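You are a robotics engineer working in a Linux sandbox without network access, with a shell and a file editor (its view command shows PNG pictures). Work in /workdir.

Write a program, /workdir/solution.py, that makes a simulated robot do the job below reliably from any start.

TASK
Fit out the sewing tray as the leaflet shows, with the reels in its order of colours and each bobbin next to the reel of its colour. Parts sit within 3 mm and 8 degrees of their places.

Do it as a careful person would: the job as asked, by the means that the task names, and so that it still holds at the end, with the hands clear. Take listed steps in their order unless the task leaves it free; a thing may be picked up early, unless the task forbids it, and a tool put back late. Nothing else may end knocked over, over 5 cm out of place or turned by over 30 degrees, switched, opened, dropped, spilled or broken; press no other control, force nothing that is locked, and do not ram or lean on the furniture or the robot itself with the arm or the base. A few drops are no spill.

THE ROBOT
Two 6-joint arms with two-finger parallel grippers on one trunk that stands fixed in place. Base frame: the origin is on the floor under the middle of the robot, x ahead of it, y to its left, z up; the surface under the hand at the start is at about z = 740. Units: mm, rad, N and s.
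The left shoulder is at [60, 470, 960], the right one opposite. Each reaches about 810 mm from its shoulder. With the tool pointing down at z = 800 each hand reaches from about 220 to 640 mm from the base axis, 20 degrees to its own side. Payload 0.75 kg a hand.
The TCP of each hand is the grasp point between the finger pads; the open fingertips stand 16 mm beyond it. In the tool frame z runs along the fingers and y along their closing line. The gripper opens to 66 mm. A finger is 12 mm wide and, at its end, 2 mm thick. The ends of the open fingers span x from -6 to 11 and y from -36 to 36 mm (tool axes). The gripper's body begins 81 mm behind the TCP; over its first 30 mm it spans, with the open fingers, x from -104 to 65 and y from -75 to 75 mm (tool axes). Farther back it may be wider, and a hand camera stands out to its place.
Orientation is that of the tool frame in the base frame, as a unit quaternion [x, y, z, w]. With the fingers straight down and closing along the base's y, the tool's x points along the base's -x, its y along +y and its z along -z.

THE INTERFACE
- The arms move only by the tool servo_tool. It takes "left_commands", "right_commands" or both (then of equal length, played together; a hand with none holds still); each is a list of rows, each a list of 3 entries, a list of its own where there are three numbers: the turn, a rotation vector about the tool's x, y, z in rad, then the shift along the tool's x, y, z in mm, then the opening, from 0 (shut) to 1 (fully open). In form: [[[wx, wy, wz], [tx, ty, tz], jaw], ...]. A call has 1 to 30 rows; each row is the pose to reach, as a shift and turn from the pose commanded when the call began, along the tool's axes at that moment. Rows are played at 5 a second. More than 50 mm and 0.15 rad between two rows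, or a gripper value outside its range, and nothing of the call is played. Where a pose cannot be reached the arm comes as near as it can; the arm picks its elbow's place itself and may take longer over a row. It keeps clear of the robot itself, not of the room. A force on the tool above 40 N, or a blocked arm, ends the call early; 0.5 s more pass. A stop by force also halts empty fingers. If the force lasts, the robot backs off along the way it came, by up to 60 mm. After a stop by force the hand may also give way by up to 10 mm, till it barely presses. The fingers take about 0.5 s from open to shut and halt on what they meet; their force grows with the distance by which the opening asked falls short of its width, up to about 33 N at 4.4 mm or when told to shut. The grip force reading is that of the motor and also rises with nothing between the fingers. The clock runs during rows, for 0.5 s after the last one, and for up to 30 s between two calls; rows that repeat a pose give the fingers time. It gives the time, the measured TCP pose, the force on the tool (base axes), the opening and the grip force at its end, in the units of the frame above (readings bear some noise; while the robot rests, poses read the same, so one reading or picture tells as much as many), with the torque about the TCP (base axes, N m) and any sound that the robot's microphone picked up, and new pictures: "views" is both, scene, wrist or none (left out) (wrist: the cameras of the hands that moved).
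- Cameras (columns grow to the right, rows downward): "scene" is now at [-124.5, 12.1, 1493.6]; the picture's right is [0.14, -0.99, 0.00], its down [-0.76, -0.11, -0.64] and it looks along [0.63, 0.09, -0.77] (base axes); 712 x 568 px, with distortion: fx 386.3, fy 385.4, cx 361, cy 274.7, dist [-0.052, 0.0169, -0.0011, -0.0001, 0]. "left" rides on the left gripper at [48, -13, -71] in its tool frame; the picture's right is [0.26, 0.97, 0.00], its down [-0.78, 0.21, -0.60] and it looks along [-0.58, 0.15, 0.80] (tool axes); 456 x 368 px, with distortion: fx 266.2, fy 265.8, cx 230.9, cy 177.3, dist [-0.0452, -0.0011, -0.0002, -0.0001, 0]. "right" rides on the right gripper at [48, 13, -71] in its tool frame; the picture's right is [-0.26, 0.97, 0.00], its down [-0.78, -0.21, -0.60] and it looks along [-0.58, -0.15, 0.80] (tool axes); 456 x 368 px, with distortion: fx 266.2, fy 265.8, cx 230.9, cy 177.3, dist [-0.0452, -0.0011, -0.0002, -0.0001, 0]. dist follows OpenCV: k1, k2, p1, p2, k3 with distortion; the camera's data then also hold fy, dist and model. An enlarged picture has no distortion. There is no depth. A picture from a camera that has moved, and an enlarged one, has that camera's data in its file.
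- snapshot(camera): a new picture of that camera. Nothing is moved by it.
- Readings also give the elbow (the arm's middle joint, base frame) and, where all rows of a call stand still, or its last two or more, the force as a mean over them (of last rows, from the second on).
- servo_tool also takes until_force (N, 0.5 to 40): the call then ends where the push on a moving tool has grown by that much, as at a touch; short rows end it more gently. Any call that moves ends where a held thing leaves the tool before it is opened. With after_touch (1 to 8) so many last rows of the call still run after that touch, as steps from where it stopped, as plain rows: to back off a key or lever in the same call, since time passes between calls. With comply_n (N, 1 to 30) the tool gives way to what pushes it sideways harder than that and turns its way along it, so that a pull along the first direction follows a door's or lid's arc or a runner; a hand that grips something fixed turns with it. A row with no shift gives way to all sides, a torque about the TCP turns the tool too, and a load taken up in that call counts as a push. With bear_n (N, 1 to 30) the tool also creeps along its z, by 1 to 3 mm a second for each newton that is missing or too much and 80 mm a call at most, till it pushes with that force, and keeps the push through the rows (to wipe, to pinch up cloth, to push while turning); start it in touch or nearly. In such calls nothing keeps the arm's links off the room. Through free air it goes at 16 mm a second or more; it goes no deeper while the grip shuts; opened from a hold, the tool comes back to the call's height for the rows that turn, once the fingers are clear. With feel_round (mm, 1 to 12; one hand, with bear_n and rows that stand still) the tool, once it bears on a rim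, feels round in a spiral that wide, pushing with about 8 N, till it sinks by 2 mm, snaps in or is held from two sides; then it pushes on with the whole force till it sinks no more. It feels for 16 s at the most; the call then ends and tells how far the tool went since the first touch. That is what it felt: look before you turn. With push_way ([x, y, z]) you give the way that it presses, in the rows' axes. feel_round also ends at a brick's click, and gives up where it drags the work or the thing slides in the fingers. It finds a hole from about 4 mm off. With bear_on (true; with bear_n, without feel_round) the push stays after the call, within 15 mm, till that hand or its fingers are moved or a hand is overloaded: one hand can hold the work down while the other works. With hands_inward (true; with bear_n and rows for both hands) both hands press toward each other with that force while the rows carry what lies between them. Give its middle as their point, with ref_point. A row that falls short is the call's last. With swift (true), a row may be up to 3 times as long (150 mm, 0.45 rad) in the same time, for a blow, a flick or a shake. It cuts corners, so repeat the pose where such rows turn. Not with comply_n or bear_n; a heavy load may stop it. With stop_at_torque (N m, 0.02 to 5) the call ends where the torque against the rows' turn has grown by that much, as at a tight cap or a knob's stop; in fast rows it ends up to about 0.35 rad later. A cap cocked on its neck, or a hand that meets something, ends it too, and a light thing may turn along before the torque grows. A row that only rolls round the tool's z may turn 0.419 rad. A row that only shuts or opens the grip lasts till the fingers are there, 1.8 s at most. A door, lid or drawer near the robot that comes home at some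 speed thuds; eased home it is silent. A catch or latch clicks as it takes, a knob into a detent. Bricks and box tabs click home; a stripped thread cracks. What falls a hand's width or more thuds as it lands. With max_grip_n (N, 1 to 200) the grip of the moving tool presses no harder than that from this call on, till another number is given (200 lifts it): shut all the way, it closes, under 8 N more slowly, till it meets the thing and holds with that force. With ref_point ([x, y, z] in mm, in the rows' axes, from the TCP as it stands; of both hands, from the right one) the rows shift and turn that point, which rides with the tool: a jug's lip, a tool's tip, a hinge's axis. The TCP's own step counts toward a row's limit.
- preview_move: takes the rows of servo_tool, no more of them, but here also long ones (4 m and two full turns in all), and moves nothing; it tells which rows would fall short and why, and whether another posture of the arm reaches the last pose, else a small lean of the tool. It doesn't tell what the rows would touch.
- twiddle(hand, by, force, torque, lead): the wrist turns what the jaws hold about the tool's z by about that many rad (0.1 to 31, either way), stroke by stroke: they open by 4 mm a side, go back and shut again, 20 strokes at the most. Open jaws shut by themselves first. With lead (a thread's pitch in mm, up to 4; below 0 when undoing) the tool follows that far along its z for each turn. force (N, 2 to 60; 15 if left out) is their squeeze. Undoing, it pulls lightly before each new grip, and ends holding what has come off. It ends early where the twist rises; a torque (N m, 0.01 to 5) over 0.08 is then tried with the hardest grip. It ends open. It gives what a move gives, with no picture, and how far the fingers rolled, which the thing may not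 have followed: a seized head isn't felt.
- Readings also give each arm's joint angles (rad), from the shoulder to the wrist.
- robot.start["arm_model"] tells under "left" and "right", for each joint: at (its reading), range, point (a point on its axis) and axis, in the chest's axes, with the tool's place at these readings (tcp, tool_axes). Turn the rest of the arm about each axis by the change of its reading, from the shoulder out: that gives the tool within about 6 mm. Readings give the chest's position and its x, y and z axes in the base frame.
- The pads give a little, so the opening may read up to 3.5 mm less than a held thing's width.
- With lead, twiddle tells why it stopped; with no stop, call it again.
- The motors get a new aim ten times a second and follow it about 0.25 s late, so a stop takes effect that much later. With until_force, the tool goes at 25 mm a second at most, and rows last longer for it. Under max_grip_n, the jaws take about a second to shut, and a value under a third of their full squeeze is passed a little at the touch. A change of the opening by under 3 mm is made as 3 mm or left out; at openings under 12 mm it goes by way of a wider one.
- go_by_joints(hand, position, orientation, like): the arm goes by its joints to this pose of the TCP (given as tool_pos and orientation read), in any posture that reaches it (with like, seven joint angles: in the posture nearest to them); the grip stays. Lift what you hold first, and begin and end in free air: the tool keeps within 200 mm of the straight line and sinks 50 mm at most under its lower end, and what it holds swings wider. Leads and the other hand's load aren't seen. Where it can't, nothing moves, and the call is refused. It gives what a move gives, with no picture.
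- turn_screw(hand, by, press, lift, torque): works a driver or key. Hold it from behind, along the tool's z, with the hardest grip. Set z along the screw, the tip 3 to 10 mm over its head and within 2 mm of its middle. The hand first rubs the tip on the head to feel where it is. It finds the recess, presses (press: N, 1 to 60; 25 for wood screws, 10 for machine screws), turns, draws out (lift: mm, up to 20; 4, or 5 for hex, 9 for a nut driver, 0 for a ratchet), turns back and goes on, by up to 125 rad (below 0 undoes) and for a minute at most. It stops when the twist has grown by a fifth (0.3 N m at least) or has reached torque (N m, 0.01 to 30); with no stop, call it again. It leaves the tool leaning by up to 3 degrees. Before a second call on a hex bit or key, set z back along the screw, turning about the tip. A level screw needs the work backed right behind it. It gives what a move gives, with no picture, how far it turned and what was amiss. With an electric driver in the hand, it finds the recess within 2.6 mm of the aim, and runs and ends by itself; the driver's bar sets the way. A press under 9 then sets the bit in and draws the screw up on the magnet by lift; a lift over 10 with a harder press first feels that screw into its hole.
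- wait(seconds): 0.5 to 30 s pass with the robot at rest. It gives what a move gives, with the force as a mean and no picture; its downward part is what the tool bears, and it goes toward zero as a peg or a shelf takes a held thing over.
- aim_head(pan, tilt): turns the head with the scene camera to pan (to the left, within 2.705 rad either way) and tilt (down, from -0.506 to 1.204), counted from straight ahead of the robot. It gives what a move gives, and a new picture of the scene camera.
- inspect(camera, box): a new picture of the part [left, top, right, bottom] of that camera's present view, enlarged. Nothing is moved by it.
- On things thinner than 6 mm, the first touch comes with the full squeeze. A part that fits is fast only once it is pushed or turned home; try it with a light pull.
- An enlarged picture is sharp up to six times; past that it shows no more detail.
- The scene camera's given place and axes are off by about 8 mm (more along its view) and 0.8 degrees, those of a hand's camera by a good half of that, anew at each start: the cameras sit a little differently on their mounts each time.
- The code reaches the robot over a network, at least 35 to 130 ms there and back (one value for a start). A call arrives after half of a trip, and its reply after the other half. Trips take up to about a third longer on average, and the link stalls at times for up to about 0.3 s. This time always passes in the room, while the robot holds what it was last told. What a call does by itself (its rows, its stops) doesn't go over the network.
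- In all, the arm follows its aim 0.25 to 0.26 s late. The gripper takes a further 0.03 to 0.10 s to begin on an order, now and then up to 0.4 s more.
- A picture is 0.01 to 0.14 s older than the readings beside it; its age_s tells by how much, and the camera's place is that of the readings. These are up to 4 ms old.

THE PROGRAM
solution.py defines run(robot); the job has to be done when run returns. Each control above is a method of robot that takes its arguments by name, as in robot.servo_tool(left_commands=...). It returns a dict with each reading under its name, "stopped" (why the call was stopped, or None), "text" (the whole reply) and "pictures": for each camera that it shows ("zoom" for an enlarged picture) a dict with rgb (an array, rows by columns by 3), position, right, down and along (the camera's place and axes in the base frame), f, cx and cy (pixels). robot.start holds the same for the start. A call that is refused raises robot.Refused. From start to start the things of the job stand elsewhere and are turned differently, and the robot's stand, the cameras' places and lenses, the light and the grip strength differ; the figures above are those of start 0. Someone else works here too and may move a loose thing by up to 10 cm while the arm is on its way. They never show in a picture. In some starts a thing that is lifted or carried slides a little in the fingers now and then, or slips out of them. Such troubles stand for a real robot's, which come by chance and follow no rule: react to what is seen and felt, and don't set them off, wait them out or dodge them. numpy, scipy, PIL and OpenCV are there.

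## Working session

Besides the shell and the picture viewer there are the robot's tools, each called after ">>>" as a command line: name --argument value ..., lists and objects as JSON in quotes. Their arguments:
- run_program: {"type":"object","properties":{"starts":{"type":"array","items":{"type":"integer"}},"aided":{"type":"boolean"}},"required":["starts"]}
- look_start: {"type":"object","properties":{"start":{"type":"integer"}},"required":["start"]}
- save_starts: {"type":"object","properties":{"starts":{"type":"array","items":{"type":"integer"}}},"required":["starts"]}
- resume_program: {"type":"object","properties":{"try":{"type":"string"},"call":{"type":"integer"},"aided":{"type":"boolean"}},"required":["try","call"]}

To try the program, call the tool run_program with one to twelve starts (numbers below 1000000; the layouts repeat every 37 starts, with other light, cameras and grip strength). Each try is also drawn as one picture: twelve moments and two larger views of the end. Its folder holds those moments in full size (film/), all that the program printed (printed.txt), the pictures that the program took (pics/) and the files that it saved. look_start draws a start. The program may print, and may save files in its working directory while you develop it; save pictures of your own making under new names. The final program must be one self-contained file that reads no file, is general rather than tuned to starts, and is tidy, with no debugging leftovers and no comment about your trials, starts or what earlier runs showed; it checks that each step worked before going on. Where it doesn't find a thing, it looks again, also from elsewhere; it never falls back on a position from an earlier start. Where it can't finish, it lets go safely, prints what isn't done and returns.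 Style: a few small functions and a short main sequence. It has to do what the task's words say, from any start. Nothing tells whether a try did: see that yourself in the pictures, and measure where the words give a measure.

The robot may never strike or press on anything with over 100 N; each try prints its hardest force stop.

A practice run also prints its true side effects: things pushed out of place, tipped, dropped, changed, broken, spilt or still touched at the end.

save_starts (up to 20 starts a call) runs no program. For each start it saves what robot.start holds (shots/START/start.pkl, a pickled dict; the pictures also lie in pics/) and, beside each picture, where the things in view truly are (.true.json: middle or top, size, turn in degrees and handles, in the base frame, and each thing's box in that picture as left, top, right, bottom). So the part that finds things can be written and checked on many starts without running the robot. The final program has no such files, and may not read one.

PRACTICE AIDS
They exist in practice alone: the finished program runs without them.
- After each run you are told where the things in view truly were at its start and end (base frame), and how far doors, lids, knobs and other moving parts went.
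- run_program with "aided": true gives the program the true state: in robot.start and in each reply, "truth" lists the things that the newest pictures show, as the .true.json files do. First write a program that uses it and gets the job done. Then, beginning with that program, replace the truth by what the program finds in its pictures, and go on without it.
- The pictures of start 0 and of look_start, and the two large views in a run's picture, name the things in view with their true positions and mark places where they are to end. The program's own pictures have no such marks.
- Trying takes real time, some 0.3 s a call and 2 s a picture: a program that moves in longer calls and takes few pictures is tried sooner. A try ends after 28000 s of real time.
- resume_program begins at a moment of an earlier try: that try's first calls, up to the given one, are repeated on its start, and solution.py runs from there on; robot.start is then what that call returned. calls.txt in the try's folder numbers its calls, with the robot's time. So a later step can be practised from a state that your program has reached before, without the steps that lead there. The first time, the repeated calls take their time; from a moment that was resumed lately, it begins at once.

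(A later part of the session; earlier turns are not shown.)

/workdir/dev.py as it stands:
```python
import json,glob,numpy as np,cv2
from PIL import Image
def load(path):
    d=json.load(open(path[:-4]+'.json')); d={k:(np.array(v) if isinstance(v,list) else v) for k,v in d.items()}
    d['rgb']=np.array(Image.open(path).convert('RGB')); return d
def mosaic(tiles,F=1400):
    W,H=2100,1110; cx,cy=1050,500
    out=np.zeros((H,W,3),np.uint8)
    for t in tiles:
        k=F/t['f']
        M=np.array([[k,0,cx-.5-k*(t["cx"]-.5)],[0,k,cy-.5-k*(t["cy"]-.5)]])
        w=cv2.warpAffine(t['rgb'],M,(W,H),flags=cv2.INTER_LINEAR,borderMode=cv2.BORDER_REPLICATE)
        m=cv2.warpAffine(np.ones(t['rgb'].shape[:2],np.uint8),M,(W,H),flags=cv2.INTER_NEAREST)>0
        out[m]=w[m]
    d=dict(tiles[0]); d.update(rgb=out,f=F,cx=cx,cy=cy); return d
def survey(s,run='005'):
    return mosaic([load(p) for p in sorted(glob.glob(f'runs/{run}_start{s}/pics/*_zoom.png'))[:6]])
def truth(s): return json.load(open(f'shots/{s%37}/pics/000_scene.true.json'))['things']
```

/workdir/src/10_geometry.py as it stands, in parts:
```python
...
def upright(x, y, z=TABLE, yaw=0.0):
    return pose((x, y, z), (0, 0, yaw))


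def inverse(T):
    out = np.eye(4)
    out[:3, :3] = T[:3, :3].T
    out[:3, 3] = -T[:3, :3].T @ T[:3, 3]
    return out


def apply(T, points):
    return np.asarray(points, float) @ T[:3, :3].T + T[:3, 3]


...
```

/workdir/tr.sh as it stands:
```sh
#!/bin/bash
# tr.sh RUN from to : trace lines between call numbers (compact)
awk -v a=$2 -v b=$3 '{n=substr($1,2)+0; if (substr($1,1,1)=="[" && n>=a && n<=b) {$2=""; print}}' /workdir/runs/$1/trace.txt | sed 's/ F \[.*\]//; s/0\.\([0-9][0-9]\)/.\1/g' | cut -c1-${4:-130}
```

>>> run_program --starts '[0,2,4,5,6,7,8,11]' --aided true

```text
start 0: the program ran to its end; ended at 2695 s after 1522 calls; force stops 0; side effects: none; picture: runs/017_start0/film.png
truly, at the start (base frame, mm): sewing tray middle [480.0, 100.0, 761.0], turned -91.0 degrees; long divider middle [364.0, 67.0, 757.0], turned -84.0 degrees; short divider middle [284.0, 59.0, 757.0], turned -84.0 degrees; short divider middle [324.0, 63.0, 757.0], turned -84.0 degrees; bobbin rail middle [346.0, 525.0, 761.0], turned -167.0 degrees; cotton reel middle [410.0, 390.0, 761.0], turned 17.0 degrees; wound bobbin middle [308.0, 262.0, 746.0], turned 93.0 degrees; cotton reel middle [620.0, 275.0, 761.0], turned -129.0 degrees; wound bobbin middle [587.0, 490.0, 746.0], turned -151.0 degrees; cotton reel middle [538.0, 439.0, 761.0], turned 149.0 degrees; wound bobbin middle [555.0, 307.0, 746.0], turned -76.0 degrees; cotton reel middle [616.0, 222.0, 761.0], turned -99.0 degrees; wound bobbin middle [376.0, 294.0, 746.0], turned 25.0 degrees; cotton reel middle [520.0, 359.0, 761.0], turned 148.0 degrees; wound bobbin middle [269.0, 333.0, 746.0], turned 115.0 degrees; pincushion middle [300.0, -249.0, 765.0], turned 45.0 degrees
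truly, at the end (base frame, mm): sewing tray middle [488.0, 92.0, 761.0], turned -89.0 degrees; long divider middle [489.0, 91.0, 760.0], turned -89.0 degrees; short divider middle [490.0, 4.0, 760.0], turned -179.0 degrees; short divider middle [334.0, 178.0, 752.0], turned 29.0 degrees; bobbin rail middle [457.0, 151.0, 769.0], turned -89.0 degrees; cotton reel middle [516.0, 220.0, 769.0], turned 125.0 degrees; wound bobbin middle [456.0, 219.0, 786.0], turned 6.0 degrees; cotton reel middle [517.0, 186.0, 769.0], turned -171.0 degrees; wound bobbin middle [457.0, 186.0, 786.0], turned -89.0 degrees; cotton reel middle [517.0, 152.0, 769.0], turned 17.0 degrees; wound bobbin middle [457.0, 152.0, 786.0], turned -89.0 degrees; cotton reel middle [518.0, 118.0, 769.0], turned 173.0 degrees; wound bobbin middle [457.0, 118.0, 786.0], turned 163.0 degrees; cotton reel middle [519.0, 84.0, 769.0], turned 1.0 degrees; wound bobbin middle [459.0, 84.0, 786.0], turned -108.0 degrees; pincushion middle [519.0, 35.0, 773.0], turned -33.0 degrees
short divider: it does not go in
short divider: it does not go in
short divider: it does not go in
short divider: it does not go in
ribbon: it is not where it should be
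ribbon: it is not where it should be
Not done: short divider

start 2: the program ran to its end; ended at 2126 s after 1184 calls; force stops 0; side effects: none; picture: runs/017_start2/film.png
truly, at the start (base frame, mm): sewing tray middle [556.0, -110.0, 761.0], turned -86.0 degrees; long divider middle [382.0, -166.0, 757.0], turned -77.0 degrees; short divider middle [304.0, -184.0, 757.0], turned -77.0 degrees; short divider middle [343.0, -175.0, 757.0], turned -77.0 degrees; bobbin rail middle [322.0, 148.0, 761.0], turned -100.0 degrees; cotton reel middle [397.0, 90.0, 761.0], turned -142.0 degrees; wound bobbin middle [394.0, 162.0, 746.0], turned -89.0 degrees; cotton reel middle [537.0, 85.0, 761.0], turned 19.0 degrees; wound bobbin middle [555.0, 319.0, 746.0], turned -107.0 degrees; cotton reel middle [638.0, 218.0, 761.0], turned -60.0 degrees; wound bobbin middle [474.0, 191.0, 746.0], turned -14.0 degrees; cotton reel middle [525.0, 142.0, 761.0], turned 78.0 degrees; wound bobbin middle [443.0, 113.0, 746.0], turned -170.0 degrees; cotton reel middle [567.0, 225.0, 761.0], turned -123.0 degrees; wound bobbin middle [385.0, 267.0, 746.0], turned 63.0 degrees; pincushion middle [291.0, -518.0, 765.0], turned -129.0 degrees
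truly, at the end (base frame, mm): sewing tray middle [565.0, -102.0, 761.0], turned -87.0 degrees; long divider middle [565.0, -101.0, 760.0], turned -87.0 degrees; short divider middle [570.0, -189.0, 760.0], turned 3.0 degrees; short divider middle [567.0, -129.0, 760.0], turned 3.0 degrees; bobbin rail middle [532.0, -43.0, 769.0], turned -87.0 degrees; cotton reel middle [587.0, 28.0, 769.0], turned -93.0 degrees; wound bobbin middle [527.0, 25.0, 786.0], turned -147.0 degrees; cotton reel middle [590.0, -6.0, 769.0], turned 36.0 degrees; wound bobbin middle [529.0, -9.0, 786.0], turned -89.0 degrees; cotton reel middle [592.0, -39.0, 769.0], turned -161.0 degrees; wound bobbin middle [531.0, -43.0, 786.0], turned 19.0 degrees; cotton reel middle [594.0, -74.0, 769.0], turned -77.0 degrees; wound bobbin middle [534.0, -76.0, 786.0], turned 148.0 degrees; cotton reel middle [596.0, -108.0, 769.0], turned 90.0 degrees; wound bobbin middle [536.0, -110.0, 786.0], turned -126.0 degrees; pincushion middle [600.0, -156.0, 773.0], turned 110.0 degrees
green reel: it does not go in
purple bobbin: it is not where it should be
pincushion: it does not go in
pincushion: it does not go in
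pincushion: it does not go in
pincushion: it is not where it should be
Not done: pincushion

start 4: the program ran to its end; ended at 2371 s after 1386 calls; force stops 0; side effects: none; picture: runs/017_start4/film.png
truly, at the start (base frame, mm): sewing tray middle [549.0, 20.0, 761.0], turned -94.0 degrees; long divider middle [367.0, 110.0, 757.0], turned -88.0 degrees; short divider middle [287.0, 107.0, 757.0], turned -88.0 degrees; short divider middle [327.0, 109.0, 757.0], turned -88.0 degrees; bobbin rail middle [320.0, 325.0, 761.0], turned -96.0 degrees; cotton reel middle [500.0, 275.0, 761.0], turned -90.0 degrees; wound bobbin middle [415.0, 249.0, 746.0], turned 58.0 degrees; cotton reel middle [635.0, 282.0, 761.0], turned -45.0 degrees; wound bobbin middle [568.0, 478.0, 746.0], turned -91.0 degrees; cotton reel middle [741.0, 318.0, 761.0], turned 45.0 degrees; wound bobbin middle [563.0, 369.0, 746.0], turned -167.0 degrees; cotton reel middle [438.0, 193.0, 761.0], turned -140.0 degrees; wound bobbin middle [427.0, 294.0, 746.0], turned -71.0 degrees; cotton reel middle [688.0, 242.0, 761.0], turned -30.0 degrees; wound bobbin middle [475.0, 421.0, 746.0], turned 98.0 degrees; pincushion middle [576.0, -219.0, 765.0], turned -142.0 degrees
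truly, at the end (base frame, mm): sewing tray middle [552.0, 14.0, 761.0], turned -94.0 degrees; long divider middle [552.0, 14.0, 760.0], turned -94.0 degrees; short divider middle [546.0, -73.0, 760.0], turned 176.0 degrees; short divider middle [550.0, -14.0, 760.0], turned -4.0 degrees; bobbin rail middle [526.0, 76.0, 769.0], turned 86.0 degrees; cotton reel middle [591.0, 139.0, 769.0], turned -79.0 degrees; wound bobbin middle [532.0, 143.0, 786.0], turned 129.0 degrees; cotton reel middle [589.0, 105.0, 769.0], turned -108.0 degrees; wound bobbin middle [529.0, 109.0, 786.0], turned 174.0 degrees; cotton reel middle [586.0, 72.0, 769.0], turned -18.0 degrees; wound bobbin middle [527.0, 76.0, 786.0], turned -141.0 degrees; cotton reel middle [583.0, 38.0, 769.0], turned 130.0 degrees; wound bobbin middle [524.0, 42.0, 786.0], turned 166.0 degrees; cotton reel middle [581.0, 3.0, 769.0], turned -78.0 degrees; wound bobbin middle [521.0, 8.0, 786.0], turned 124.0 degrees; pincushion middle [577.0, -44.0, 773.0], turned -79.0 degrees
pincushion: it is not where it should be
pincushion: it is not where it should be
pincushion: it is not where it should be
pincushion: it is not where it should be
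Not done: pincushion

start 5: the program ran to its end; ended at 1547 s after 810 calls; force stops 0; side effects: none; picture: runs/017_start5/film.png
truly, at the start (base frame, mm): sewing tray middle [544.0, -21.0, 761.0], turned -69.0 degrees; long divider middle [381.0, 3.0, 757.0], turned -86.0 degrees; short divider middle [302.0, -3.0, 757.0], turned -86.0 degrees; short divider middle [341.0, 0.0, 757.0], turned -86.0 degrees; bobbin rail middle [282.0, 170.0, 761.0], turned 85.0 degrees; cotton reel middle [569.0, 272.0, 761.0], turned 116.0 degrees; wound bobbin middle [342.0, 246.0, 746.0], turned 172.0 degrees; cotton reel middle [658.0, 201.0, 761.0], turned -62.0 degrees; wound bobbin middle [569.0, 383.0, 746.0], turned -49.0 degrees; cotton reel middle [729.0, 345.0, 761.0], turned 170.0 degrees; wound bobbin middle [427.0, 175.0, 746.0], turned 73.0 degrees; cotton reel middle [539.0, 220.0, 761.0], turned 116.0 degrees; wound bobbin middle [422.0, 260.0, 746.0], turned 83.0 degrees; cotton reel middle [664.0, 334.0, 761.0], turned -87.0 degrees; wound bobbin middle [298.0, 331.0, 746.0], turned 11.0 degrees; pincushion middle [400.0, -366.0, 765.0], turned -88.0 degrees
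truly, at the end (base frame, mm): sewing tray middle [548.0, -24.0, 761.0], turned -69.0 degrees; long divider middle [548.0, -24.0, 760.0], turned -69.0 degrees; short divider middle [580.0, -106.0, 760.0], turned -159.0 degrees; short divider middle [558.0, -50.0, 760.0], turned -159.0 degrees; bobbin rail middle [498.0, 21.0, 769.0], turned 111.0 degrees; cotton reel middle [530.0, 107.0, 769.0], turned 107.0 degrees; wound bobbin middle [474.0, 84.0, 786.0], turned 27.0 degrees; cotton reel middle [543.0, 75.0, 769.0], turned -115.0 degrees; wound bobbin middle [486.0, 52.0, 786.0], turned -103.0 degrees; cotton reel middle [555.0, 43.0, 769.0], turned 101.0 degrees; wound bobbin middle [499.0, 21.0, 786.0], turned 124.0 degrees; cotton reel middle [567.0, 12.0, 769.0], turned 35.0 degrees; wound bobbin middle [510.0, -10.0, 786.0], turned -16.0 degrees; cotton reel middle [579.0, -20.0, 769.0], turned -169.0 degrees; wound bobbin middle [523.0, -43.0, 786.0], turned 133.0 degrees; pincushion middle [594.0, -68.0, 773.0], turned -14.0 degrees
green reel: it is not where it should be
pincushion: a pose is out of reach
pincushion: it slipped out of the fingers
pincushion: no grip reaches it
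pincushion: no grip reaches it
Not done: pincushion

start 6: the program ran to its end; ended at 1714 s after 989 calls; force stops 0; side effects: none; picture: runs/017_start6/film.png
truly, at the start (base frame, mm): sewing tray middle [589.0, -51.0, 761.0], turned -95.0 degrees; long divider middle [398.0, -104.0, 757.0], turned -82.0 degrees; short divider middle [319.0, -115.0, 757.0], turned -82.0 degrees; short divider middle [358.0, -109.0, 757.0], turned -82.0 degrees; bobbin rail middle [331.0, 155.0, 761.0], turned 64.0 degrees; cotton reel middle [457.0, 186.0, 761.0], turned 110.0 degrees; wound bobbin middle [478.0, 249.0, 746.0], turned -120.0 degrees; cotton reel middle [687.0, 147.0, 761.0], turned 38.0 degrees; wound bobbin middle [452.0, 369.0, 746.0], turned -144.0 degrees; cotton reel middle [601.0, 317.0, 761.0], turned -1.0 degrees; wound bobbin middle [552.0, 251.0, 746.0], turned 171.0 degrees; cotton reel middle [547.0, 193.0, 761.0], turned 171.0 degrees; wound bobbin middle [477.0, -43.0, 746.0], turned 115.0 degrees; cotton reel middle [611.0, 185.0, 761.0], turned -73.0 degrees; wound bobbin middle [414.0, 253.0, 746.0], turned -89.0 degrees; pincushion middle [453.0, -448.0, 765.0], turned -163.0 degrees
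truly, at the end (base frame, mm): sewing tray middle [592.0, -49.0, 761.0], turned -95.0 degrees; long divider middle [592.0, -49.0, 760.0], turned -95.0 degrees; short divider middle [585.0, -135.0, 760.0], turned -5.0 degrees; short divider middle [590.0, -76.0, 760.0], turned 175.0 degrees; bobbin rail middle [567.0, 14.0, 769.0], turned 85.0 degrees; cotton reel middle [633.0, 76.0, 769.0], turned 165.0 degrees; wound bobbin middle [573.0, 82.0, 786.0], turned 174.0 degrees; cotton reel middle [687.0, 147.0, 761.0], turned 38.0 degrees; wound bobbin middle [570.0, 48.0, 786.0], turned 122.0 degrees; cotton reel middle [627.0, 8.0, 769.0], turned 10.0 degrees; wound bobbin middle [567.0, 14.0, 786.0], turned -133.0 degrees; cotton reel middle [624.0, -26.0, 769.0], turned 78.0 degrees; wound bobbin middle [563.0, -20.0, 786.0], turned 95.0 degrees; cotton reel middle [621.0, -59.0, 769.0], turned 177.0 degrees; wound bobbin middle [560.0, -53.0, 786.0], turned -63.0 degrees; pincushion middle [615.0, -109.0, 773.0], turned 135.0 degrees
blue reel: no grip reaches it
blue reel: no grip reaches it
blue reel: no grip reaches it
blue reel: no grip reaches it
thimble: it does not go in
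thimble: it does not go in
Not done: short divider, blue reel

start 7: the program ran to its end; ended at 2450 s after 1449 calls; force stops 0; side effects: none; picture: runs/017_start7/film.png
truly, at the start (base frame, mm): sewing tray middle [556.0, 46.0, 761.0], turned -85.0 degrees; long divider middle [399.0, 36.0, 757.0], turned -97.0 degrees; short divider middle [319.0, 46.0, 757.0], turned -97.0 degrees; short divider middle [359.0, 41.0, 757.0], turned -97.0 degrees; bobbin rail middle [351.0, 280.0, 761.0], turned 112.0 degrees; cotton reel middle [673.0, 408.0, 761.0], turned -106.0 degrees; wound bobbin middle [461.0, 259.0, 746.0], turned 80.0 degrees; cotton reel middle [636.0, 262.0, 761.0], turned 112.0 degrees; wound bobbin middle [608.0, 398.0, 746.0], turned -143.0 degrees; cotton reel middle [734.0, 463.0, 761.0], turned 25.0 degrees; wound bobbin middle [564.0, 331.0, 746.0], turned -18.0 degrees; cotton reel middle [615.0, 339.0, 761.0], turned 118.0 degrees; wound bobbin middle [514.0, 266.0, 746.0], turned 16.0 degrees; cotton reel middle [546.0, 394.0, 761.0], turned -101.0 degrees; wound bobbin middle [491.0, 393.0, 746.0], turned 85.0 degrees; pincushion middle [591.0, -211.0, 765.0], turned -110.0 degrees
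truly, at the end (base frame, mm): sewing tray middle [552.0, 45.0, 761.0], turned -86.0 degrees; long divider middle [552.0, 45.0, 760.0], turned -86.0 degrees; short divider middle [558.0, -41.0, 760.0], turned -176.0 degrees; short divider middle [554.0, 18.0, 760.0], turned 4.0 degrees; bobbin rail middle [518.0, 103.0, 769.0], turned -86.0 degrees; cotton reel middle [573.0, 176.0, 769.0], turned 152.0 degrees; wound bobbin middle [514.0, 171.0, 786.0], turned 113.0 degrees; cotton reel middle [576.0, 141.0, 769.0], turned 70.0 degrees; wound bobbin middle [516.0, 137.0, 786.0], turned -171.0 degrees; cotton reel middle [578.0, 107.0, 769.0], turned -47.0 degrees; wound bobbin middle [518.0, 103.0, 786.0], turned 14.0 degrees; cotton reel middle [580.0, 73.0, 769.0], turned 94.0 degrees; wound bobbin middle [521.0, 69.0, 786.0], turned -68.0 degrees; cotton reel middle [583.0, 39.0, 769.0], turned -98.0 degrees; wound bobbin middle [523.0, 36.0, 786.0], turned 102.0 degrees; pincushion middle [327.0, -177.0, 765.0], turned 17.0 degrees
pincushion: it is not where it should be
pincushion: a pose is out of reach
pincushion: it does not go in
pincushion: it does not go in
thimble: it is not where it should be
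Not done: pincushion

start 8: the program ran to its end; ended at 2912 s after 1629 calls; force stops 0; side effects: none; picture: runs/017_start8/film.png
truly, at the start (base frame, mm): sewing tray middle [543.0, -109.0, 761.0], turned -83.0 degrees; long divider middle [406.0, -188.0, 757.0], turned -95.0 degrees; short divider middle [327.0, -181.0, 757.0], turned -95.0 degrees; short divider middle [366.0, -184.0, 757.0], turned -95.0 degrees; bobbin rail middle [322.0, 22.0, 761.0], turned -89.0 degrees; cotton reel middle [563.0, 114.0, 761.0], turned -174.0 degrees; wound bobbin middle [483.0, 82.0, 746.0], turned 91.0 degrees; cotton reel middle [504.0, 212.0, 761.0], turned 88.0 degrees; wound bobbin middle [523.0, 427.0, 746.0], turned -119.0 degrees; cotton reel middle [575.0, 328.0, 761.0], turned -139.0 degrees; wound bobbin middle [352.0, 197.0, 746.0], turned 164.0 degrees; cotton reel middle [654.0, 138.0, 761.0], turned 103.0 degrees; wound bobbin middle [402.0, 79.0, 746.0], turned 34.0 degrees; cotton reel middle [599.0, 181.0, 761.0], turned 58.0 degrees; wound bobbin middle [373.0, 125.0, 746.0], turned -134.0 degrees; pincushion middle [512.0, -405.0, 765.0], turned 86.0 degrees
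truly, at the end (base frame, mm): sewing tray middle [548.0, -107.0, 761.0], turned -81.0 degrees; long divider middle [548.0, -107.0, 760.0], turned -81.0 degrees; short divider middle [561.0, -193.0, 760.0], turned 9.0 degrees; short divider middle [552.0, -134.0, 760.0], turned 9.0 degrees; bobbin rail middle [509.0, -52.0, 769.0], turned -82.0 degrees; cotton reel middle [558.0, 24.0, 769.0], turned 134.0 degrees; wound bobbin middle [499.0, 15.0, 786.0], turned 39.0 degrees; cotton reel middle [563.0, -10.0, 769.0], turned 111.0 degrees; wound bobbin middle [504.0, -18.0, 786.0], turned -111.0 degrees; cotton reel middle [568.0, -43.0, 769.0], turned 126.0 degrees; wound bobbin middle [509.0, -52.0, 786.0], turned 53.0 degrees; cotton reel middle [573.0, -77.0, 769.0], turned 20.0 degrees; wound bobbin middle [514.0, -85.0, 786.0], turned 56.0 degrees; cotton reel middle [579.0, -110.0, 769.0], turned 37.0 degrees; wound bobbin middle [519.0, -119.0, 786.0], turned -126.0 degrees; pincushion middle [589.0, -157.0, 773.0], turned 43.0 degrees
green reel: it is not where it should be
pincushion: it is not where it should be
pincushion: it is not where it should be
pincushion: it is not where it should be
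pincushion: it is not where it should be
ribbon: it is not where it should be
ribbon: it is not where it should be
ribbon: it is not where it should be
ribbon: it is not where it should be
Not done: pincushion, ribbon

start 11: the program ran to its end; ended at 2002 s after 1203 calls; force stops 0; side effects: none; picture: runs/017_start11/film.png
truly, at the start (base frame, mm): sewing tray middle [530.0, -68.0, 761.0], turned 108.0 degrees; long divider middle [384.0, 30.0, 757.0], turned -85.0 degrees; short divider middle [304.0, 22.0, 757.0], turned -85.0 degrees; short divider middle [344.0, 26.0, 757.0], turned -85.0 degrees; bobbin rail middle [482.0, 387.0, 761.0], turned 177.0 degrees; cotton reel middle [553.0, 312.0, 761.0], turned 45.0 degrees; wound bobbin middle [302.0, 155.0, 746.0], turned -109.0 degrees; cotton reel middle [591.0, 161.0, 761.0], turned 42.0 degrees; wound bobbin middle [540.0, 257.0, 746.0], turned 113.0 degrees; cotton reel middle [680.0, 357.0, 761.0], turned 159.0 degrees; wound bobbin middle [459.0, 277.0, 746.0], turned 81.0 degrees; cotton reel middle [520.0, 203.0, 761.0], turned 106.0 degrees; wound bobbin middle [446.0, 166.0, 746.0], turned 114.0 degrees; cotton reel middle [633.0, 224.0, 761.0], turned 58.0 degrees; wound bobbin middle [488.0, 157.0, 746.0], turned 109.0 degrees; pincushion middle [359.0, -451.0, 765.0], turned -155.0 degrees
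truly, at the end (base frame, mm): sewing tray middle [536.0, -67.0, 761.0], turned 108.0 degrees; long divider middle [535.0, -68.0, 760.0], turned 108.0 degrees; short divider middle [303.0, 22.0, 757.0], turned -85.0 degrees; short divider middle [527.0, -41.0, 760.0], turned -162.0 degrees; bobbin rail middle [482.0, 387.0, 761.0], turned 177.0 degrees; cotton reel middle [546.0, -198.0, 769.0], turned 4.0 degrees; wound bobbin middle [604.0, -179.0, 754.0], turned -121.0 degrees; cotton reel middle [536.0, -166.0, 769.0], turned -31.0 degrees; wound bobbin middle [592.0, -147.0, 754.0], turned 57.0 degrees; cotton reel middle [526.0, -133.0, 769.0], turned 121.0 degrees; wound bobbin middle [580.0, -116.0, 754.0], turned 84.0 degrees; cotton reel middle [516.0, -101.0, 769.0], turned 19.0 degrees; wound bobbin middle [572.0, -83.0, 754.0], turned 58.0 degrees; cotton reel middle [505.0, -70.0, 769.0], turned 50.0 degrees; wound bobbin middle [565.0, -52.0, 754.0], turned 41.0 degrees; pincushion middle [490.0, -23.0, 773.0], turned 94.0 degrees
long divider: it is not where it should be
short divider: no grip reaches it
short divider: no grip reaches it
short divider: no grip reaches it
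short divider: no grip reaches it
rail: no grip reaches it
rail: no grip reaches it
rail: no grip reaches it
rail: no grip reaches it
green bobbin: it is not where it should be
red bobbin: no grip reaches it
red bobbin: no grip reaches it
red bobbin: no grip reaches it
red bobbin: no grip reaches it
blue bobbin: no grip reaches it
blue bobbin: no grip reaches it
blue bobbin: no grip reaches it
blue bobbin: no grip reaches it
yellow bobbin: no grip reaches it
yellow bobbin: no grip reaches it
yellow bobbin: no grip reaches it
yellow bobbin: no grip reaches it
green bobbin: no grip reaches it
green bobbin: no grip reaches it
green bobbin: no grip reaches it
pincushion: it is not where it should be
purple bobbin: no grip reaches it
purple bobbin: no grip reaches it
purple bobbin: no grip reaches it
purple bobbin: no grip reaches it
pincushion: it is not where it should be
pincushion: it is not where it should be
pincushion: it is not where it should be
Not done: short divider, rail, red bobbin, blue bobbin, yellow bobbin, green bobbin, purple bobbin
```

```bash
cd /workdir
grep -n "PLAN\|TROUBLE\|RELEASED" runs/017_start0/trace.txt | cut -c1-130 | head -16; ./tr.sh 017_start0 55 175 140 | grep -v "look \|held" | head -64
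```

```text
8:[30 81s] PLAN long divider left tilt -10 cost 1.3 grip [-0.   -0.   17.48] from [362.94  73.87 745.  ] 
35:[59 122s]     RELEASED long divider -0.0 -0.0 0.0 | -0 -0 0 True
36:[59 122s] PLAN short divider left tilt -10 cost 1.2 grip [-19.    -0.    18.48] from [323.4   68.59 745.  ] 
104:[122 221s] TROUBLE it does not go in
161:[176 319s] TROUBLE it does not go in
231:[232 402s]     RELEASED short divider -0.0 -0.6 -0.0 | 0 0 21 False
232:[232 403s] PLAN short divider left tilt -10 cost 0.9 grip [19.    0.   18.48] from [319.5  210.29 740.  ] 
301:[287 498s] TROUBLE it does not go in
362:[348 617s] TROUBLE it does not go in
382:[372 658s]     RELEASED short divider 1.2 -1.5 -0.0 | 0 0 -1 False
383:[372 658s] PLAN short divider left tilt -20 cost 1.5 grip [19.    0.   19.07] from [282.76  63.94 745.  ] 
407:[400 697s]     RELEASED short divider -0.0 -0.0 0.0 | 0 -0 0 True
408:[400 697s] PLAN red reel left tilt -10 cost 0.6 grip [ 0.   -0.   34.48] from [403.25 397.79 740.  ] 
432:[425 733s]     RELEASED red reel -0.0 0.0 0.0 | -0 -0 0 True
433:[425 733s] PLAN blue reel left tilt -10 cost 0.7 grip [ 0.   -0.   34.48] from [614.52 286.89 740.  ] 
457:[450 769s]     RELEASED blue reel 0.0 -0.0 0.0 | 0 0 0 True
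[55  LAND long divider h 0.1 err 0.1 0.4 0.0 | 6 -0 -1 w 3.9
[59  RELEASED long divider -0.0 -0.0 0.0 | -0 -0 0 True
[59  PLAN short divider left tilt -10 cost 1.2 grip [-19. -0. 18.48] from [323.4 68.59 745. ]
[62  reach 1 miss 1.6 0.2 -1.0 2.6 | -1 5 -0 run-in 0 w 18.7
[64  reach 1 miss 0.4 -0.1 -0.3 -0.2 | 5 -0 -2 run-in 0 w 18.7
[73  LAND short divider h 73.6 err 1.2 -1.3 73.4 | -3 -3 5 w 3.9
[74  reach 1 miss 1.3 0.5 0.3 -1.0 | 4 -1 -7 run-in 0 w 3.9
[75  LAND short divider h 36.6 err 0.6 0.6 36.5 | 4 2 6 w 3.9
[78  reach 3 miss 1.4 -0.5 0.8 -1.9 | 1 -4 1 run-in 0 w 3.9
[80  LAND short divider h 19.7 err 0.1 0.2 19.7 | 0 0 -0 w 3.9
[82  LAND short divider h 7.4 err -0.7 -1.1 6.9 | -12 -7 -7 w 3.9
[84  LAND short divider h 42.8 err 2.1 -1.6 34.5 | -8 -136 -13 w 3.9
[87  reach 3 miss 1.2 -0.9 -0.5 -0.9 | 1 1 1 run-in 0 w 3.9
[89  LAND short divider h 18.9 err -0.1 0.3 18.5 | 1 -7 -3 w 3.9
[91  LAND short divider h 6.5 err -0.8 -0.7 5.7 | -1 -14 -9 w 3.9
[93  LAND short divider h 10.2 err -1.5 -2.8 7.9 | -3 -36 -1 w 3.9
[95  LAND short divider h 34.4 err -0.2 -1.7 32.1 | -1 -39 -11 w 3.9
[98  reach 3 miss 1.3 0.7 -0.9 0.7 | 0 2 -4 run-in 0 w 3.9
[100  LAND short divider h 19.3 err -0.6 0.7 19.2 | -5 -2 -6 w 3.9
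[102  LAND short divider h 18.4 err 0.7 -0.5 11.1 | -6 -120 -17 w 3.9
[104  LAND short divider h 43.5 err 2.7 -1.4 36.0 | -4 -122 -19 w 3.9
[107  reach 3 miss 2.5 1.4 -1.8 -0.1 | 1 4 -4 run-in 0 w 3.9
[109  LAND short divider h 15.8 err -1.2 1.0 15.2 | -3 -11 -10 w 3.9
[111  LAND short divider h 18.8 err -0.6 0.1 11.2 | -2 -126 -12 w 3.9
[113  LAND short divider h 43.7 err 0.2 -0.5 36.0 | -2 -125 -15 w 3.9
[116  reach 3 miss 2.4 1.2 -1.0 -2.9 | 5 -7 -11 run-in 0 w 3.9
[118  LAND short divider h 14.7 err -1.5 1.1 14.3 | 6 -6 -23 w 3.9
[120  LAND short divider h 16.6 err 3.0 -0.7 12.0 | -2 -75 -13 w 3.9
[122  LAND short divider h 43.8 err 5.7 -1.6 38.4 | -8 -89 -17 w 3.9
[122  TROUBLE it does not go in
[133  survey 41
[133  UPDATE lond:p.66 rair:.78 shod:.12 blob:.96 pinp:.78 canc:.83 ribr:.86 neec:.91 redr:.92 blur:.83 yelr:.62 grer:.90 purr:.86 thit:.88 
[133  moved tray 479.0 109.4 740.0 | 0 -0 -1575 -> 484.9 103.7 740.0 | 0 -0 -1550
[133  moved rack 318.2 69.2 740.0 | 0 -0 -1453 -> 323.2 69.2 740.0 | 0 -0 -1448
[137  LAND short divider h 82.9 err -3.6 4.5 82.4 | 17 8 5 w 3.9
[139  reach 2 miss 1.4 1.2 0.3 -0.5 | 1 -2 3 run-in 0 w 3.9
[140  LAND short divider h 37.8 err -0.8 -0.4 37.6 | 2 4 -2 w 3.9
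[142  reach 2 miss 0.7 -0.4 0.2 -1.0 | 0 1 1 run-in 0 w 3.9
[144  LAND short divider h 19.2 err 0.2 0.3 19.2 | 3 -0 -2 w 3.9
[146  LAND short divider h 20.9 err 3.6 1.2 12.6 | 16 -137 -18 w 3.9
[148  LAND short divider h 46.0 err 2.3 2.2 37.7 | 13 -138 -15 w 3.9
[151  reach 3 miss 1.1 0.4 -0.9 0.9 | 4 2 -1 run-in 0 w 3.9
[153  LAND short divider h 19.6 err -0.3 1.6 19.6 | 6 0 -5 w 3.9
[155  LAND short divider h 18.7 err 1.0 1.8 15.5 | 12 -52 -14 w 3.9
[157  LAND short divider h 27.7 err 3.5 0.0 23.4 | -0 -71 -14 w 3.9
[158  reach 1 miss 0.2 -0.1 -0.1 -0.0 | -4 -1 1 run-in 0 w 3.9
[160  LAND short divider h 18.4 err 0.6 1.2 17.9 | -8 -8 -13 w 3.9
[162  LAND short divider h 19.6 err 4.4 1.1 12.8 | -9 -112 -20 w 3.9
[164  LAND short divider h 43.6 err 4.8 2.4 37.1 | -10 -107 -21 w 3.9
[165  reach 1 miss 0.5 0.1 0.3 0.6 | -0 1 -4 run-in 0 w 3.9
[167  LAND short divider h 29.8 err -4.5 0.1 21.8 | -5 131 -4 w 3.9
[169  LAND short divider h 42.0 err -3.7 0.1 34.8 | -3 118 -9 w 3.9
[172  reach 3 miss 1.4 0.2 1.1 -1.7 | 2 -2 -3 run-in 0 w 3.9
[174  LAND short divider h 30.0 err -4.2 -0.9 22.7 | -15 118 5 w 3.9
```

```bash
cd /workdir; export OMP_NUM_THREADS=1; ./tr.sh 017_start0 98 104 170; ./tr.sh 017_start0 142 147 170 | grep look; n=$(./tr.sh 017_start0 100 100 | grep " look" | awk '{print $3}'); m=$(./tr.sh 017_start0 146 146 | grep " look" | awk '{print $3}'); python3 lk.py 017_start0 $n $((n+1)) r$((n+1)) r$m
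```

```text
[98  reach 3 miss 1.3 0.7 -0.9 0.7 | 0 2 -4 run-in 0 w 3.9
[100  look 32 l corr -1.1 -1.7 0.2 | -1 0 8 trat:.78 racr:.80 lond:.90
[100  held .75 -0.0 -0.0 0.1 | -4 -1 -1
[100  LAND short divider h 19.3 err -0.6 0.7 19.2 | -5 -2 -6 w 3.9
[102  look 33 l corr -0.5 -0.8 0.0 | -0 2 3 trat:.82 racr:.71 lond:.92
[102  held .75 0.0 0.0 -0.0 | -0 -0 -0
[102  LAND short divider h 18.4 err 0.7 -0.5 11.1 | -6 -120 -17 w 3.9
[104  look 34 l corr -0.7 -0.1 -0.2 | -0 -1 2 trat:.70 racr:.71 lond:.78 thit:.09
[104  held .70 0.0 -0.1 0.0 | 1 2 1
[104  LAND short divider h 43.5 err 2.7 -1.4 36.0 | -4 -122 -19 w 3.9
[144  look 44 l corr -0.0 -0.1 0.3 | 1 0 -1 trat:.84 lond:.99 blur:.64 grer:.44
[146  look 45 l corr 0.2 0.2 -0.2 | -0 -1 1 trat:.76 lond:.88 blur:.73
```

View /workdir/v/a.png

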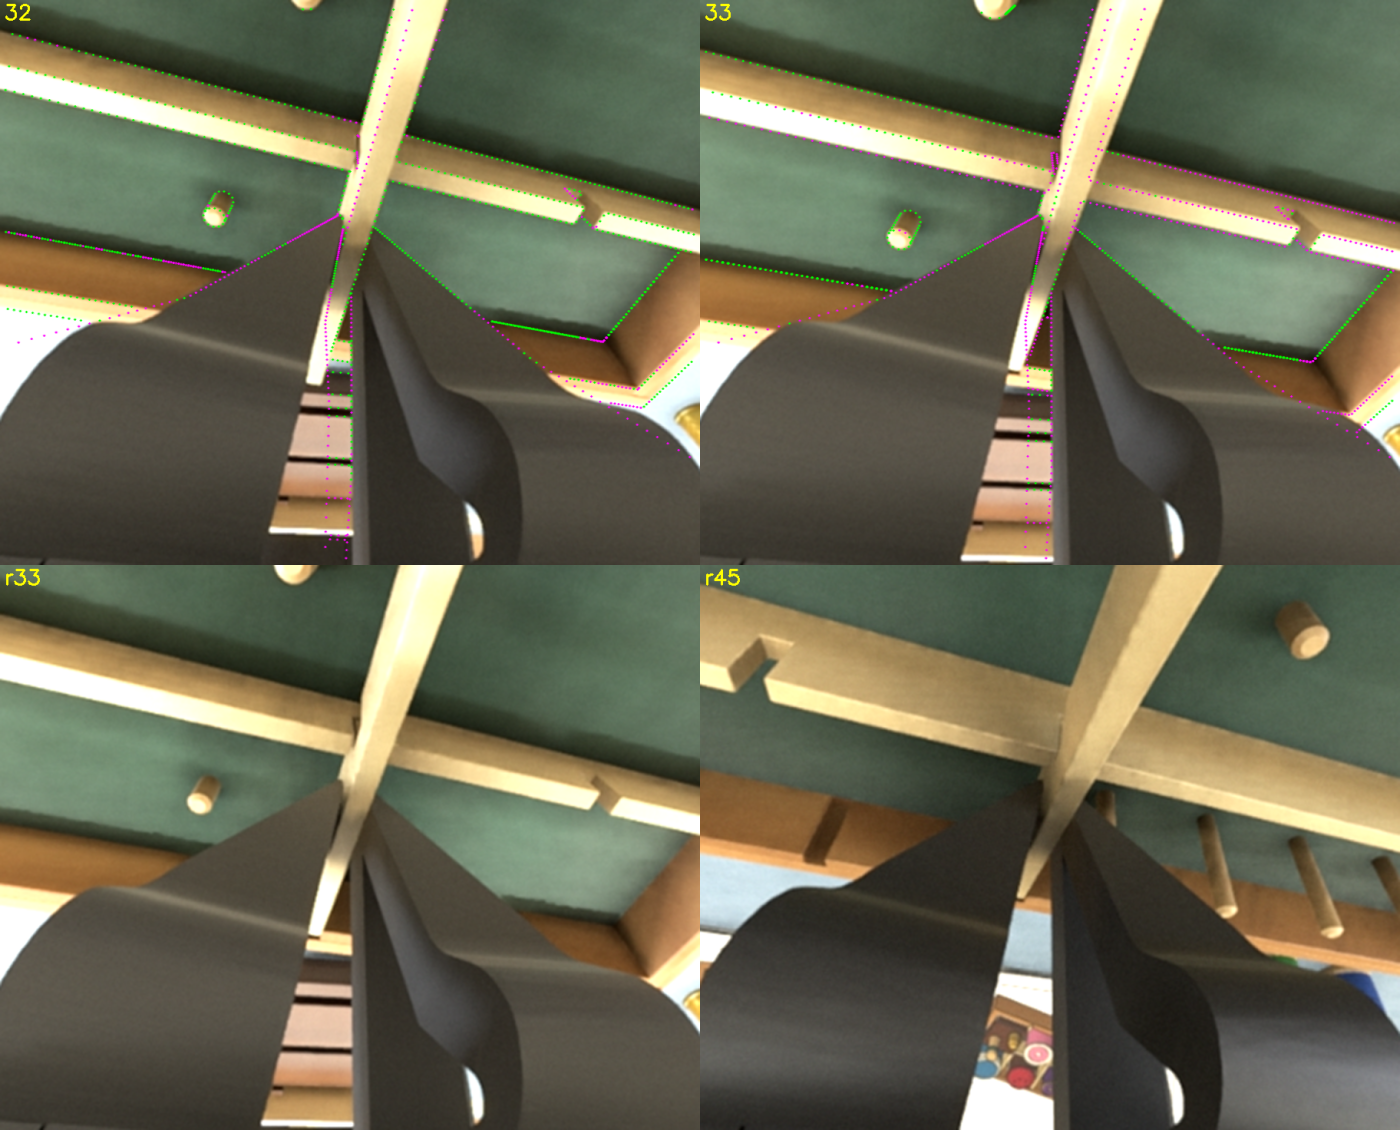

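```bash
cd /workdir; export OMP_NUM_THREADS=1; cat > tt.py <<'E'
"""tt.py RUN name from to : true pose of a thing relative to the tray at each look"""
from core import *
import sys
run,name,a,b=sys.argv[1],sys.argv[2],int(sys.argv[3]),int(sys.argv[4])
for n in range(a,b+1):
    try: s0,s1=pickle.load(open(f'runs/{run}/look{n:03d}.pkl','rb'))
    except FileNotFoundError: continue
    tr=[t for t in s0['truth'] if t['name']=='sewing tray']
    if not tr: print(n,'no tray'); continue
    T=upright(*tr[0]['centre'][:2],740,np.radians(tr[0]['yaw']))
    o=[(apply(inverse(T),t['centre']).round(1),round(t['yaw']-tr[0]['yaw'],1),t.get('tilt')) for t in s0['truth'] if name in t['name']]
    o=[x for x in o if abs(x[0][1])<75]
    print(n,tr[0]['centre'],tr[0]['yaw'],*o)
E
python3 tt.py 017_start0 "short div" 22 48; python3 - <<'E'
import pickle
print(pickle.load(open('/workdir/runs/017_start0/look032.pkl','rb'))[0]['truth'][:3])
E
```

```text
22 [480.0, 100.0, 761.0] -91.0
23 [480.0, 100.0, 761.0] -91.0 (array([28. ,  1.5, 96. ]), 90.0, 1)
24 [480.0, 100.0, 761.0] -91.0 (array([26. ,  1.5, 59. ]), 90.0, 0)
25 [480.0, 100.0, 761.0] -91.0 (array([27. ,  1.5, 42. ]), 90.0, 1)
26 [482.0, 99.0, 761.0] -91.0 (array([27. , -0.5, 33. ]), 90.0, 9)
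27 [482.0, 99.0, 761.0] -91.0 (array([29. ,  0.5, 57. ]), 90.0, 9)
28 [482.0, 99.0, 761.0] -91.0 (array([27. ,  0.5, 41. ]), 90.0, 2)
29 [482.0, 99.0, 761.0] -91.0 (array([28. ,  0.5, 29. ]), 90.0, 5)
30 [485.0, 96.0, 761.0] -90.0 (array([28.,  0., 29.]), 90.0, 5)
31 [486.0, 95.0, 761.0] -90.0 (array([29.,  1., 53.]), 90.0, 6)
32 [486.0, 95.0, 761.0] -90.0 (array([26.,  2., 40.]), 90.0, 4)
33 [486.0, 95.0, 761.0] -90.0 (array([28.,  3., 33.]), 90.0, 12)
34 [486.0, 95.0, 761.0] -90.0 (array([29.,  5., 58.]), 90.0, 12)
35 [486.0, 95.0, 761.0] -90.0 (array([26.,  2., 37.]), 91.0, 7)
36 [486.0, 95.0, 761.0] -90.0 (array([27.,  3., 33.]), 91.0, 12)
37 [486.0, 95.0, 761.0] -90.0 (array([28.,  4., 57.]), 91.0, 12)
38 [486.0, 96.0, 761.0] -90.0 (array([27.,  3., 36.]), 91.0, 8)
39 [486.0, 96.0, 761.0] -90.0 (array([29.,  5., 33.]), 92.0, 11)
40 [486.0, 94.0, 761.0] -90.0 (array([29.,  8., 59.]), 91.0, 12)
42 [486.0, 94.0, 761.0] -90.0 (array([ 31.,   0., 101.]), -88.0, 5)
43 [486.0, 94.0, 761.0] -90.0 (array([26., -2., 57.]), -88.0, 5)
44 [486.0, 94.0, 761.0] -90.0 (array([27., -3., 39.]), -88.0, 5)
45 [486.0, 94.0, 761.0] -90.0 (array([28., -2., 33.]), -89.0, 13)
46 [486.0, 94.0, 761.0] -90.0 (array([29.,  0., 58.]), -89.0, 13)
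47 [486.0, 95.0, 761.0] -90.0 (array([29.,  0., 40.]), -88.0, 4)
48 [487.0, 94.0, 761.0] -90.0 (array([29.,  1., 36.]), -88.0, 8)
[{'name': 'sewing tray', 'centre': [486.0, 95.0, 761.0], 'size': [308.0, 133.0, 42.0], 'yaw': -90.0, 'tilt': 0, 'foot_top_z': [740.0, 782.0]}, {'name': 'long divider', 'centre': [486.0, 95.0, 760.0], 'size': [297.0, 5.0, 24.0], 'yaw': -90.0, 'tilt': 0, 'foot_top_z': [748.0, 772.0]}, {'name': 'short divider', 'centre': [284.0, 59.0, 757.0], 'size': [122.0, 5.0, 24.0], 'yaw': -84.0, 'tilt': 0, 'foot_top_z': [745.0, 769.0]}]
```

```bash
cd /workdir; for s in 2 4 5 6 7 8 11; do echo "== $s"; awk '/PLAN/{name=$4" "$5; c0=substr($1,2); info=$0} /RELEASED|TROUBLE/{c=substr($1,2)-c0; if ((c>34 || /TROUBLE/) && !/no grip/) {split(info,a," from "); sub(/^\[[0-9]+ [0-9]+s\] PLAN /,"",a[1]); sub(/grip.*/,"",a[1]); $2=""; print substr(c0" "a[1]" -> "$0,1,130)}}' runs/017_start$s/trace.txt | head -24; done
```

```text
== 2
144 blue reel right tilt 45 cost 2.2  -> [191  RELEASED blue reel 0.0 0.0 -0.0 | 0 0 -0 True
279 green reel right tilt -20 cost 0.9  -> [351  TROUBLE it does not go in
279 green reel right tilt -20 cost 0.9  -> [396  RELEASED green reel 0.0 -0.0 0.0 | -0 0 0 True
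591 purple bobbin left tilt -10 cost 5.8  -> [598  TROUBLE it is not where it should be
660 pincushion right tilt -20 cost 0.9  -> [734  TROUBLE it does not go in
660 pincushion right tilt -20 cost 0.9  -> [763  RELEASED pincushion -1.6 1.9 0.0 | -0 -0 -0 False
763 pincushion right tilt -20 cost 1.3  -> [830  TROUBLE it does not go in
763 pincushion right tilt -20 cost 1.3  -> [857  RELEASED pincushion 0.6 1.0 0.0 | -0 0 0 False
857 pincushion right tilt -20 cost 0.9  -> [927  TROUBLE it does not go in
857 pincushion right tilt -20 cost 0.9  -> [976  RELEASED pincushion -3.2 1.8 0.0 | -0 -0 0 False
1112 pincushion right tilt 10 cost 1.7  -> [1115  TROUBLE it is not where it should be
== 4
415 pincushion right tilt 25 cost 1.3  -> [453  RELEASED pincushion 3.3 -1.0 -0.0 | -0 -0 -0 False
996 pincushion right tilt 30 cost 1.9  -> [1039  RELEASED pincushion -3.6 0.5 -0.0 | -0 0 -0 False
1039 pincushion right tilt 28 cost 1.9  -> [1041  TROUBLE it is not where it should be
1051 pincushion right tilt 24 cost 1.8  -> [1054  TROUBLE it is not where it should be
1064 pincushion right tilt 24 cost 1.8  -> [1071  TROUBLE it is not where it should be
1081 pincushion right tilt 28 cost 1.8  -> [1084  TROUBLE it is not where it should be
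== 5
29 long divider left tilt -25 cost 2.1  -> [68  RELEASED long divider 0.0 0.0 0.0 | 0 0 0 True
213 green reel left tilt -30 cost 1.2  -> [219  TROUBLE it is not where it should be
448 pincushion right tilt -30 cost 1.2  -> [474  TROUBLE a pose is out of reach
448 pincushion right tilt -30 cost 1.2  -> [514  RELEASED pincushion -0.2 -4.4 0.0 | 0 -0 0 False
653 pincushion right tilt 40 cost 3.4  -> [666  TROUBLE the arm stopped: stopped in row 13 (right hand): the held thing left the t
653 pincushion right tilt 40 cost 3.4  -> [666  TROUBLE it slipped out of the fingers
== 6
29 long divider right tilt -25 cost 2.3  -> [69  RELEASED long divider 0.0 0.0 0.0 | -0 -0 -0 True
381 blue bobbin left tilt -25 cost 2.4  -> [416  RELEASED blue bobbin 0.0 0.0 0.0 | -0 -0 -0 True
506 pincushion right tilt 20 cost 1.1  -> [541  RELEASED pincushion -0.5 4.5 0.0 | -0 -0 -0 False
750 thimble right tilt -40 cost 2.3  -> [824  TROUBLE it does not go in
750 thimble right tilt -40 cost 2.3  -> [901  TROUBLE it does not go in
750 thimble right tilt -40 cost 2.3  -> [924  RELEASED thimble 1.0 2.0 0.0 | -0 -0 0 False
== 7
408 pincushion right tilt -35 cost 1.4  -> [415  TROUBLE it is not where it should be
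425 pincushion right tilt -35 cost 1.5  -> [453  TROUBLE a pose is out of reach
425 pincushion right tilt -35 cost 1.5  -> [479  RELEASED pincushion -2.4 -2.0 0.0 | 0 0 -0 False
508 pincushion right tilt -40 cost 2.1  -> [558  RELEASED pincushion 2.2 -1.3 -0.0 | 0 -0 -0 False
558 pincushion right tilt -40 cost 2.0  -> [607  RELEASED pincushion 4.8 -2.1 -0.0 | 0 -0 -0 False
636 pincushion right tilt -40 cost 2.2  -> [704  TROUBLE it does not go in
636 pincushion right tilt -40 cost 2.2  -> [773  TROUBLE it does not go in
636 pincushion right tilt -40 cost 2.2  -> [796  RELEASED pincushion -0.4 -1.7 0.0 | 0 -0 0 False
1375 thimble right tilt -10 cost 1.3  -> [1379  TROUBLE it is not where it should be
== 8
29 long divider right tilt -10 cost 1.5  -> [79  RELEASED long divider -0.0 0.0 0.0 | -0 -0 0 True
243 green reel right tilt -20 cost 0.9  -> [250  TROUBLE it is not where it should be
566 pincushion right tilt -20 cost 1.3  -> [603  RELEASED pincushion 2.5 4.8 0.0 | 0 0 -0 False
629 pincushion right tilt -20 cost 1.2  -> [672  RELEASED pincushion 1.6 4.7 0.0 | -0 -0 -0 False
700 pincushion right tilt -20 cost 1.3  -> [702  TROUBLE it is not where it should be
819 pincushion right tilt -20 cost 1.2  -> [821  TROUBLE it is not where it should be
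830 pincushion right tilt -20 cost 1.2  -> [833  TROUBLE it is not where it should be
870 pincushion right tilt 20 cost 1.7  -> [872  TROUBLE it is not where it should be
1421 ribbon right tilt -10 cost 1.0  -> [1464  RELEASED ribbon -1.7 4.6 0.0 | -0 -0 0 False
1464 ribbon right tilt -10 cost 1.0  -> [1466  TROUBLE it is not where it should be
1476 ribbon right tilt -10 cost 1.0  -> [1479  TROUBLE it is not where it should be
1488 ribbon right tilt -10 cost 1.0  -> [1491  TROUBLE it is not where it should be
1500 ribbon right tilt -10 cost 1.0  -> [1503  TROUBLE it is not where it should be
== 11
51 long divider right tilt -20 cost 1.4  -> [54  TROUBLE it is not where it should be
308 green reel left tilt -40 cost 1.9  -> [343  RELEASED green reel -0.0 0.0 0.0 | -0 -0 -0 True
529 green bobbin left tilt 55 cost 3.9  -> [557  TROUBLE it is not where it should be
701 pincushion right tilt -10 cost 0.9  -> [780  RELEASED pincushion -4.6 1.6 0.0 | -0 0 0 False
857 pincushion right tilt 20 cost 1.4  -> [859  TROUBLE it is not where it should be
1072 pincushion right tilt 20 cost 1.6  -> [1077  TROUBLE it is not where it should be
1137 pincushion right tilt 20 cost 1.5  -> [1140  TROUBLE it is not where it should be
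1149 pincushion right tilt 20 cost 1.5  -> [1152  TROUBLE it is not where it should be
```

```bash
cd /workdir; export OMP_NUM_THREADS=1; ./tr.sh 017_start2 660 690 125 | cut -c1-100 | head -40; python3 lk.py 017_start2 $(./tr.sh 017_start2 660 682 | grep " look" | awk '{print $3}' | sed -n '2p;3p;5p;6p;7p;8p' | tr '\n' ' ')
```

```text
[660  look 236 r corr 0.2 0.0 -0.3 | -1 0 -1 trat:.54 racr:1.00 lond:.91 shod:.90 shod:.94 purr:.94 
[660  presence .47 purple bobbin
[660  RELEASED purple bobbin 0.0 0.0 0.0 | 0 0 -0 True
[660  PLAN pincushion right tilt -20 cost 0.9 grip [ 0. 0. 34.07] from [ 286.55 -52.93 740. ]
[663  look 237 r corr 0.3 -0.2 0.5 | 0 1 -1 pinp:.91 blob:.79
[665  reach 2 miss 0.9 0.3 -0.8 -0.6 | -5 -3 -0 run-in 0 w 58.9
[666  look 238 r corr -0.8 0.2 1.6 | -1 -2 -0 pinp:.75 blob:1.00
[667  reach 1 miss 0.6 0.4 0.1 0.3 | -4 -0 3 run-in 0 w 58.9
[668  look 239 r corr -0.3 0.0 0.6 | -0 -0 -0 pinp:.74
[670  look 240 r corr -0.1 -0.0 0.1 | -0 0 -0 pinp:.69
[672  held .69 0.0 -0.0 -0.1 | -0 -1 -0
[675  look 241 r corr 0.5 -0.4 -0.3 | -0 0 3 trat:.51 racr:.83 lond:.66 shod:.96 shod:.95 yelr:.56 g
[675  held .55 -0.0 -0.2 -0.2 | 0 -1 0
[675  LAND pincushion h 71.6 err -0.2 -0.6 71.6 | -3 2 -2 w 44.5
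[677  reach 2 miss 1.1 -0.3 1.0 -0.3 | 2 -6 1 run-in 0 w 44.5
[678  look 242 r corr -0.1 0.1 0.1 | -1 -1 -0 trat:.50 racr:.83 lond:.68 shod:.71 shod:.97 yelr:.20 
[678  held .47 0.1 -0.2 -0.1 | 0 -0 0
[678  LAND pincushion h 37.7 err -0.6 -0.7 37.6 | -3 -6 -0 w 44.5
[679  reach 1 miss 0.8 0.5 -0.4 -0.9 | -2 -1 1 run-in 12 w 44.4
[680  look 243 r corr 0.2 0.1 -0.1 | -1 -0 -0 trat:.44 lond:.74 shod:.83 shod:.97 grer:.78 purr:.76 
[680  held .36 0.1 -0.2 -0.1 | 0 -0 0
[680  LAND pincushion h 2.3 err 0.1 0.8 2.3 | 2 -1 -1 w 44.4
[682  look 244 r corr 0.0 -0.1 -0.1 | -0 -0 -0 trat:.45 lond:.74 shod:.81 shod:.96 grer:.69 purr:.73
[682  held .30 0.1 -0.3 -0.2 | 0 -0 0
[682  LAND pincushion h 2.3 err -0.9 1.1 2.2 | 3 4 -4 w 44.4
[684  look 245 r corr 0.1 -0.0 -0.0 | -0 0 0 trat:.43 lond:.74 shod:.80 shod:.96 grer:.64 purr:.76 r
[684  held .29 0.1 -0.2 -0.2 | 1 -1 0
[684  LAND pincushion h 2.4 err -1.4 1.2 2.3 | 5 6 -0 w 44.4
[686  look 246 r corr -0.2 -0.0 -0.1 | -0 -0 0 trat:.45 lond:.75 shod:.77 shod:.95 grer:.72 purr:.76
[686  held .48 -0.0 0.0 0.0 | -0 0 -0
[686  LAND pincushion h 5.5 err -4.6 2.6 3.8 | 23 75 -2 w 44.4
[688  look 247 r corr 0.2 -0.1 0.2 | 0 -0 0 trat:.54 lond:.69 shod:.78 shod:.98 grer:.71 purr:.83 ra
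[688  held .57 -0.0 0.1 -0.1 | 0 -1 0
[688  LAND pincushion h 30.7 err -5.3 2.0 29.0 | 15 74 -1 w 44.4
```

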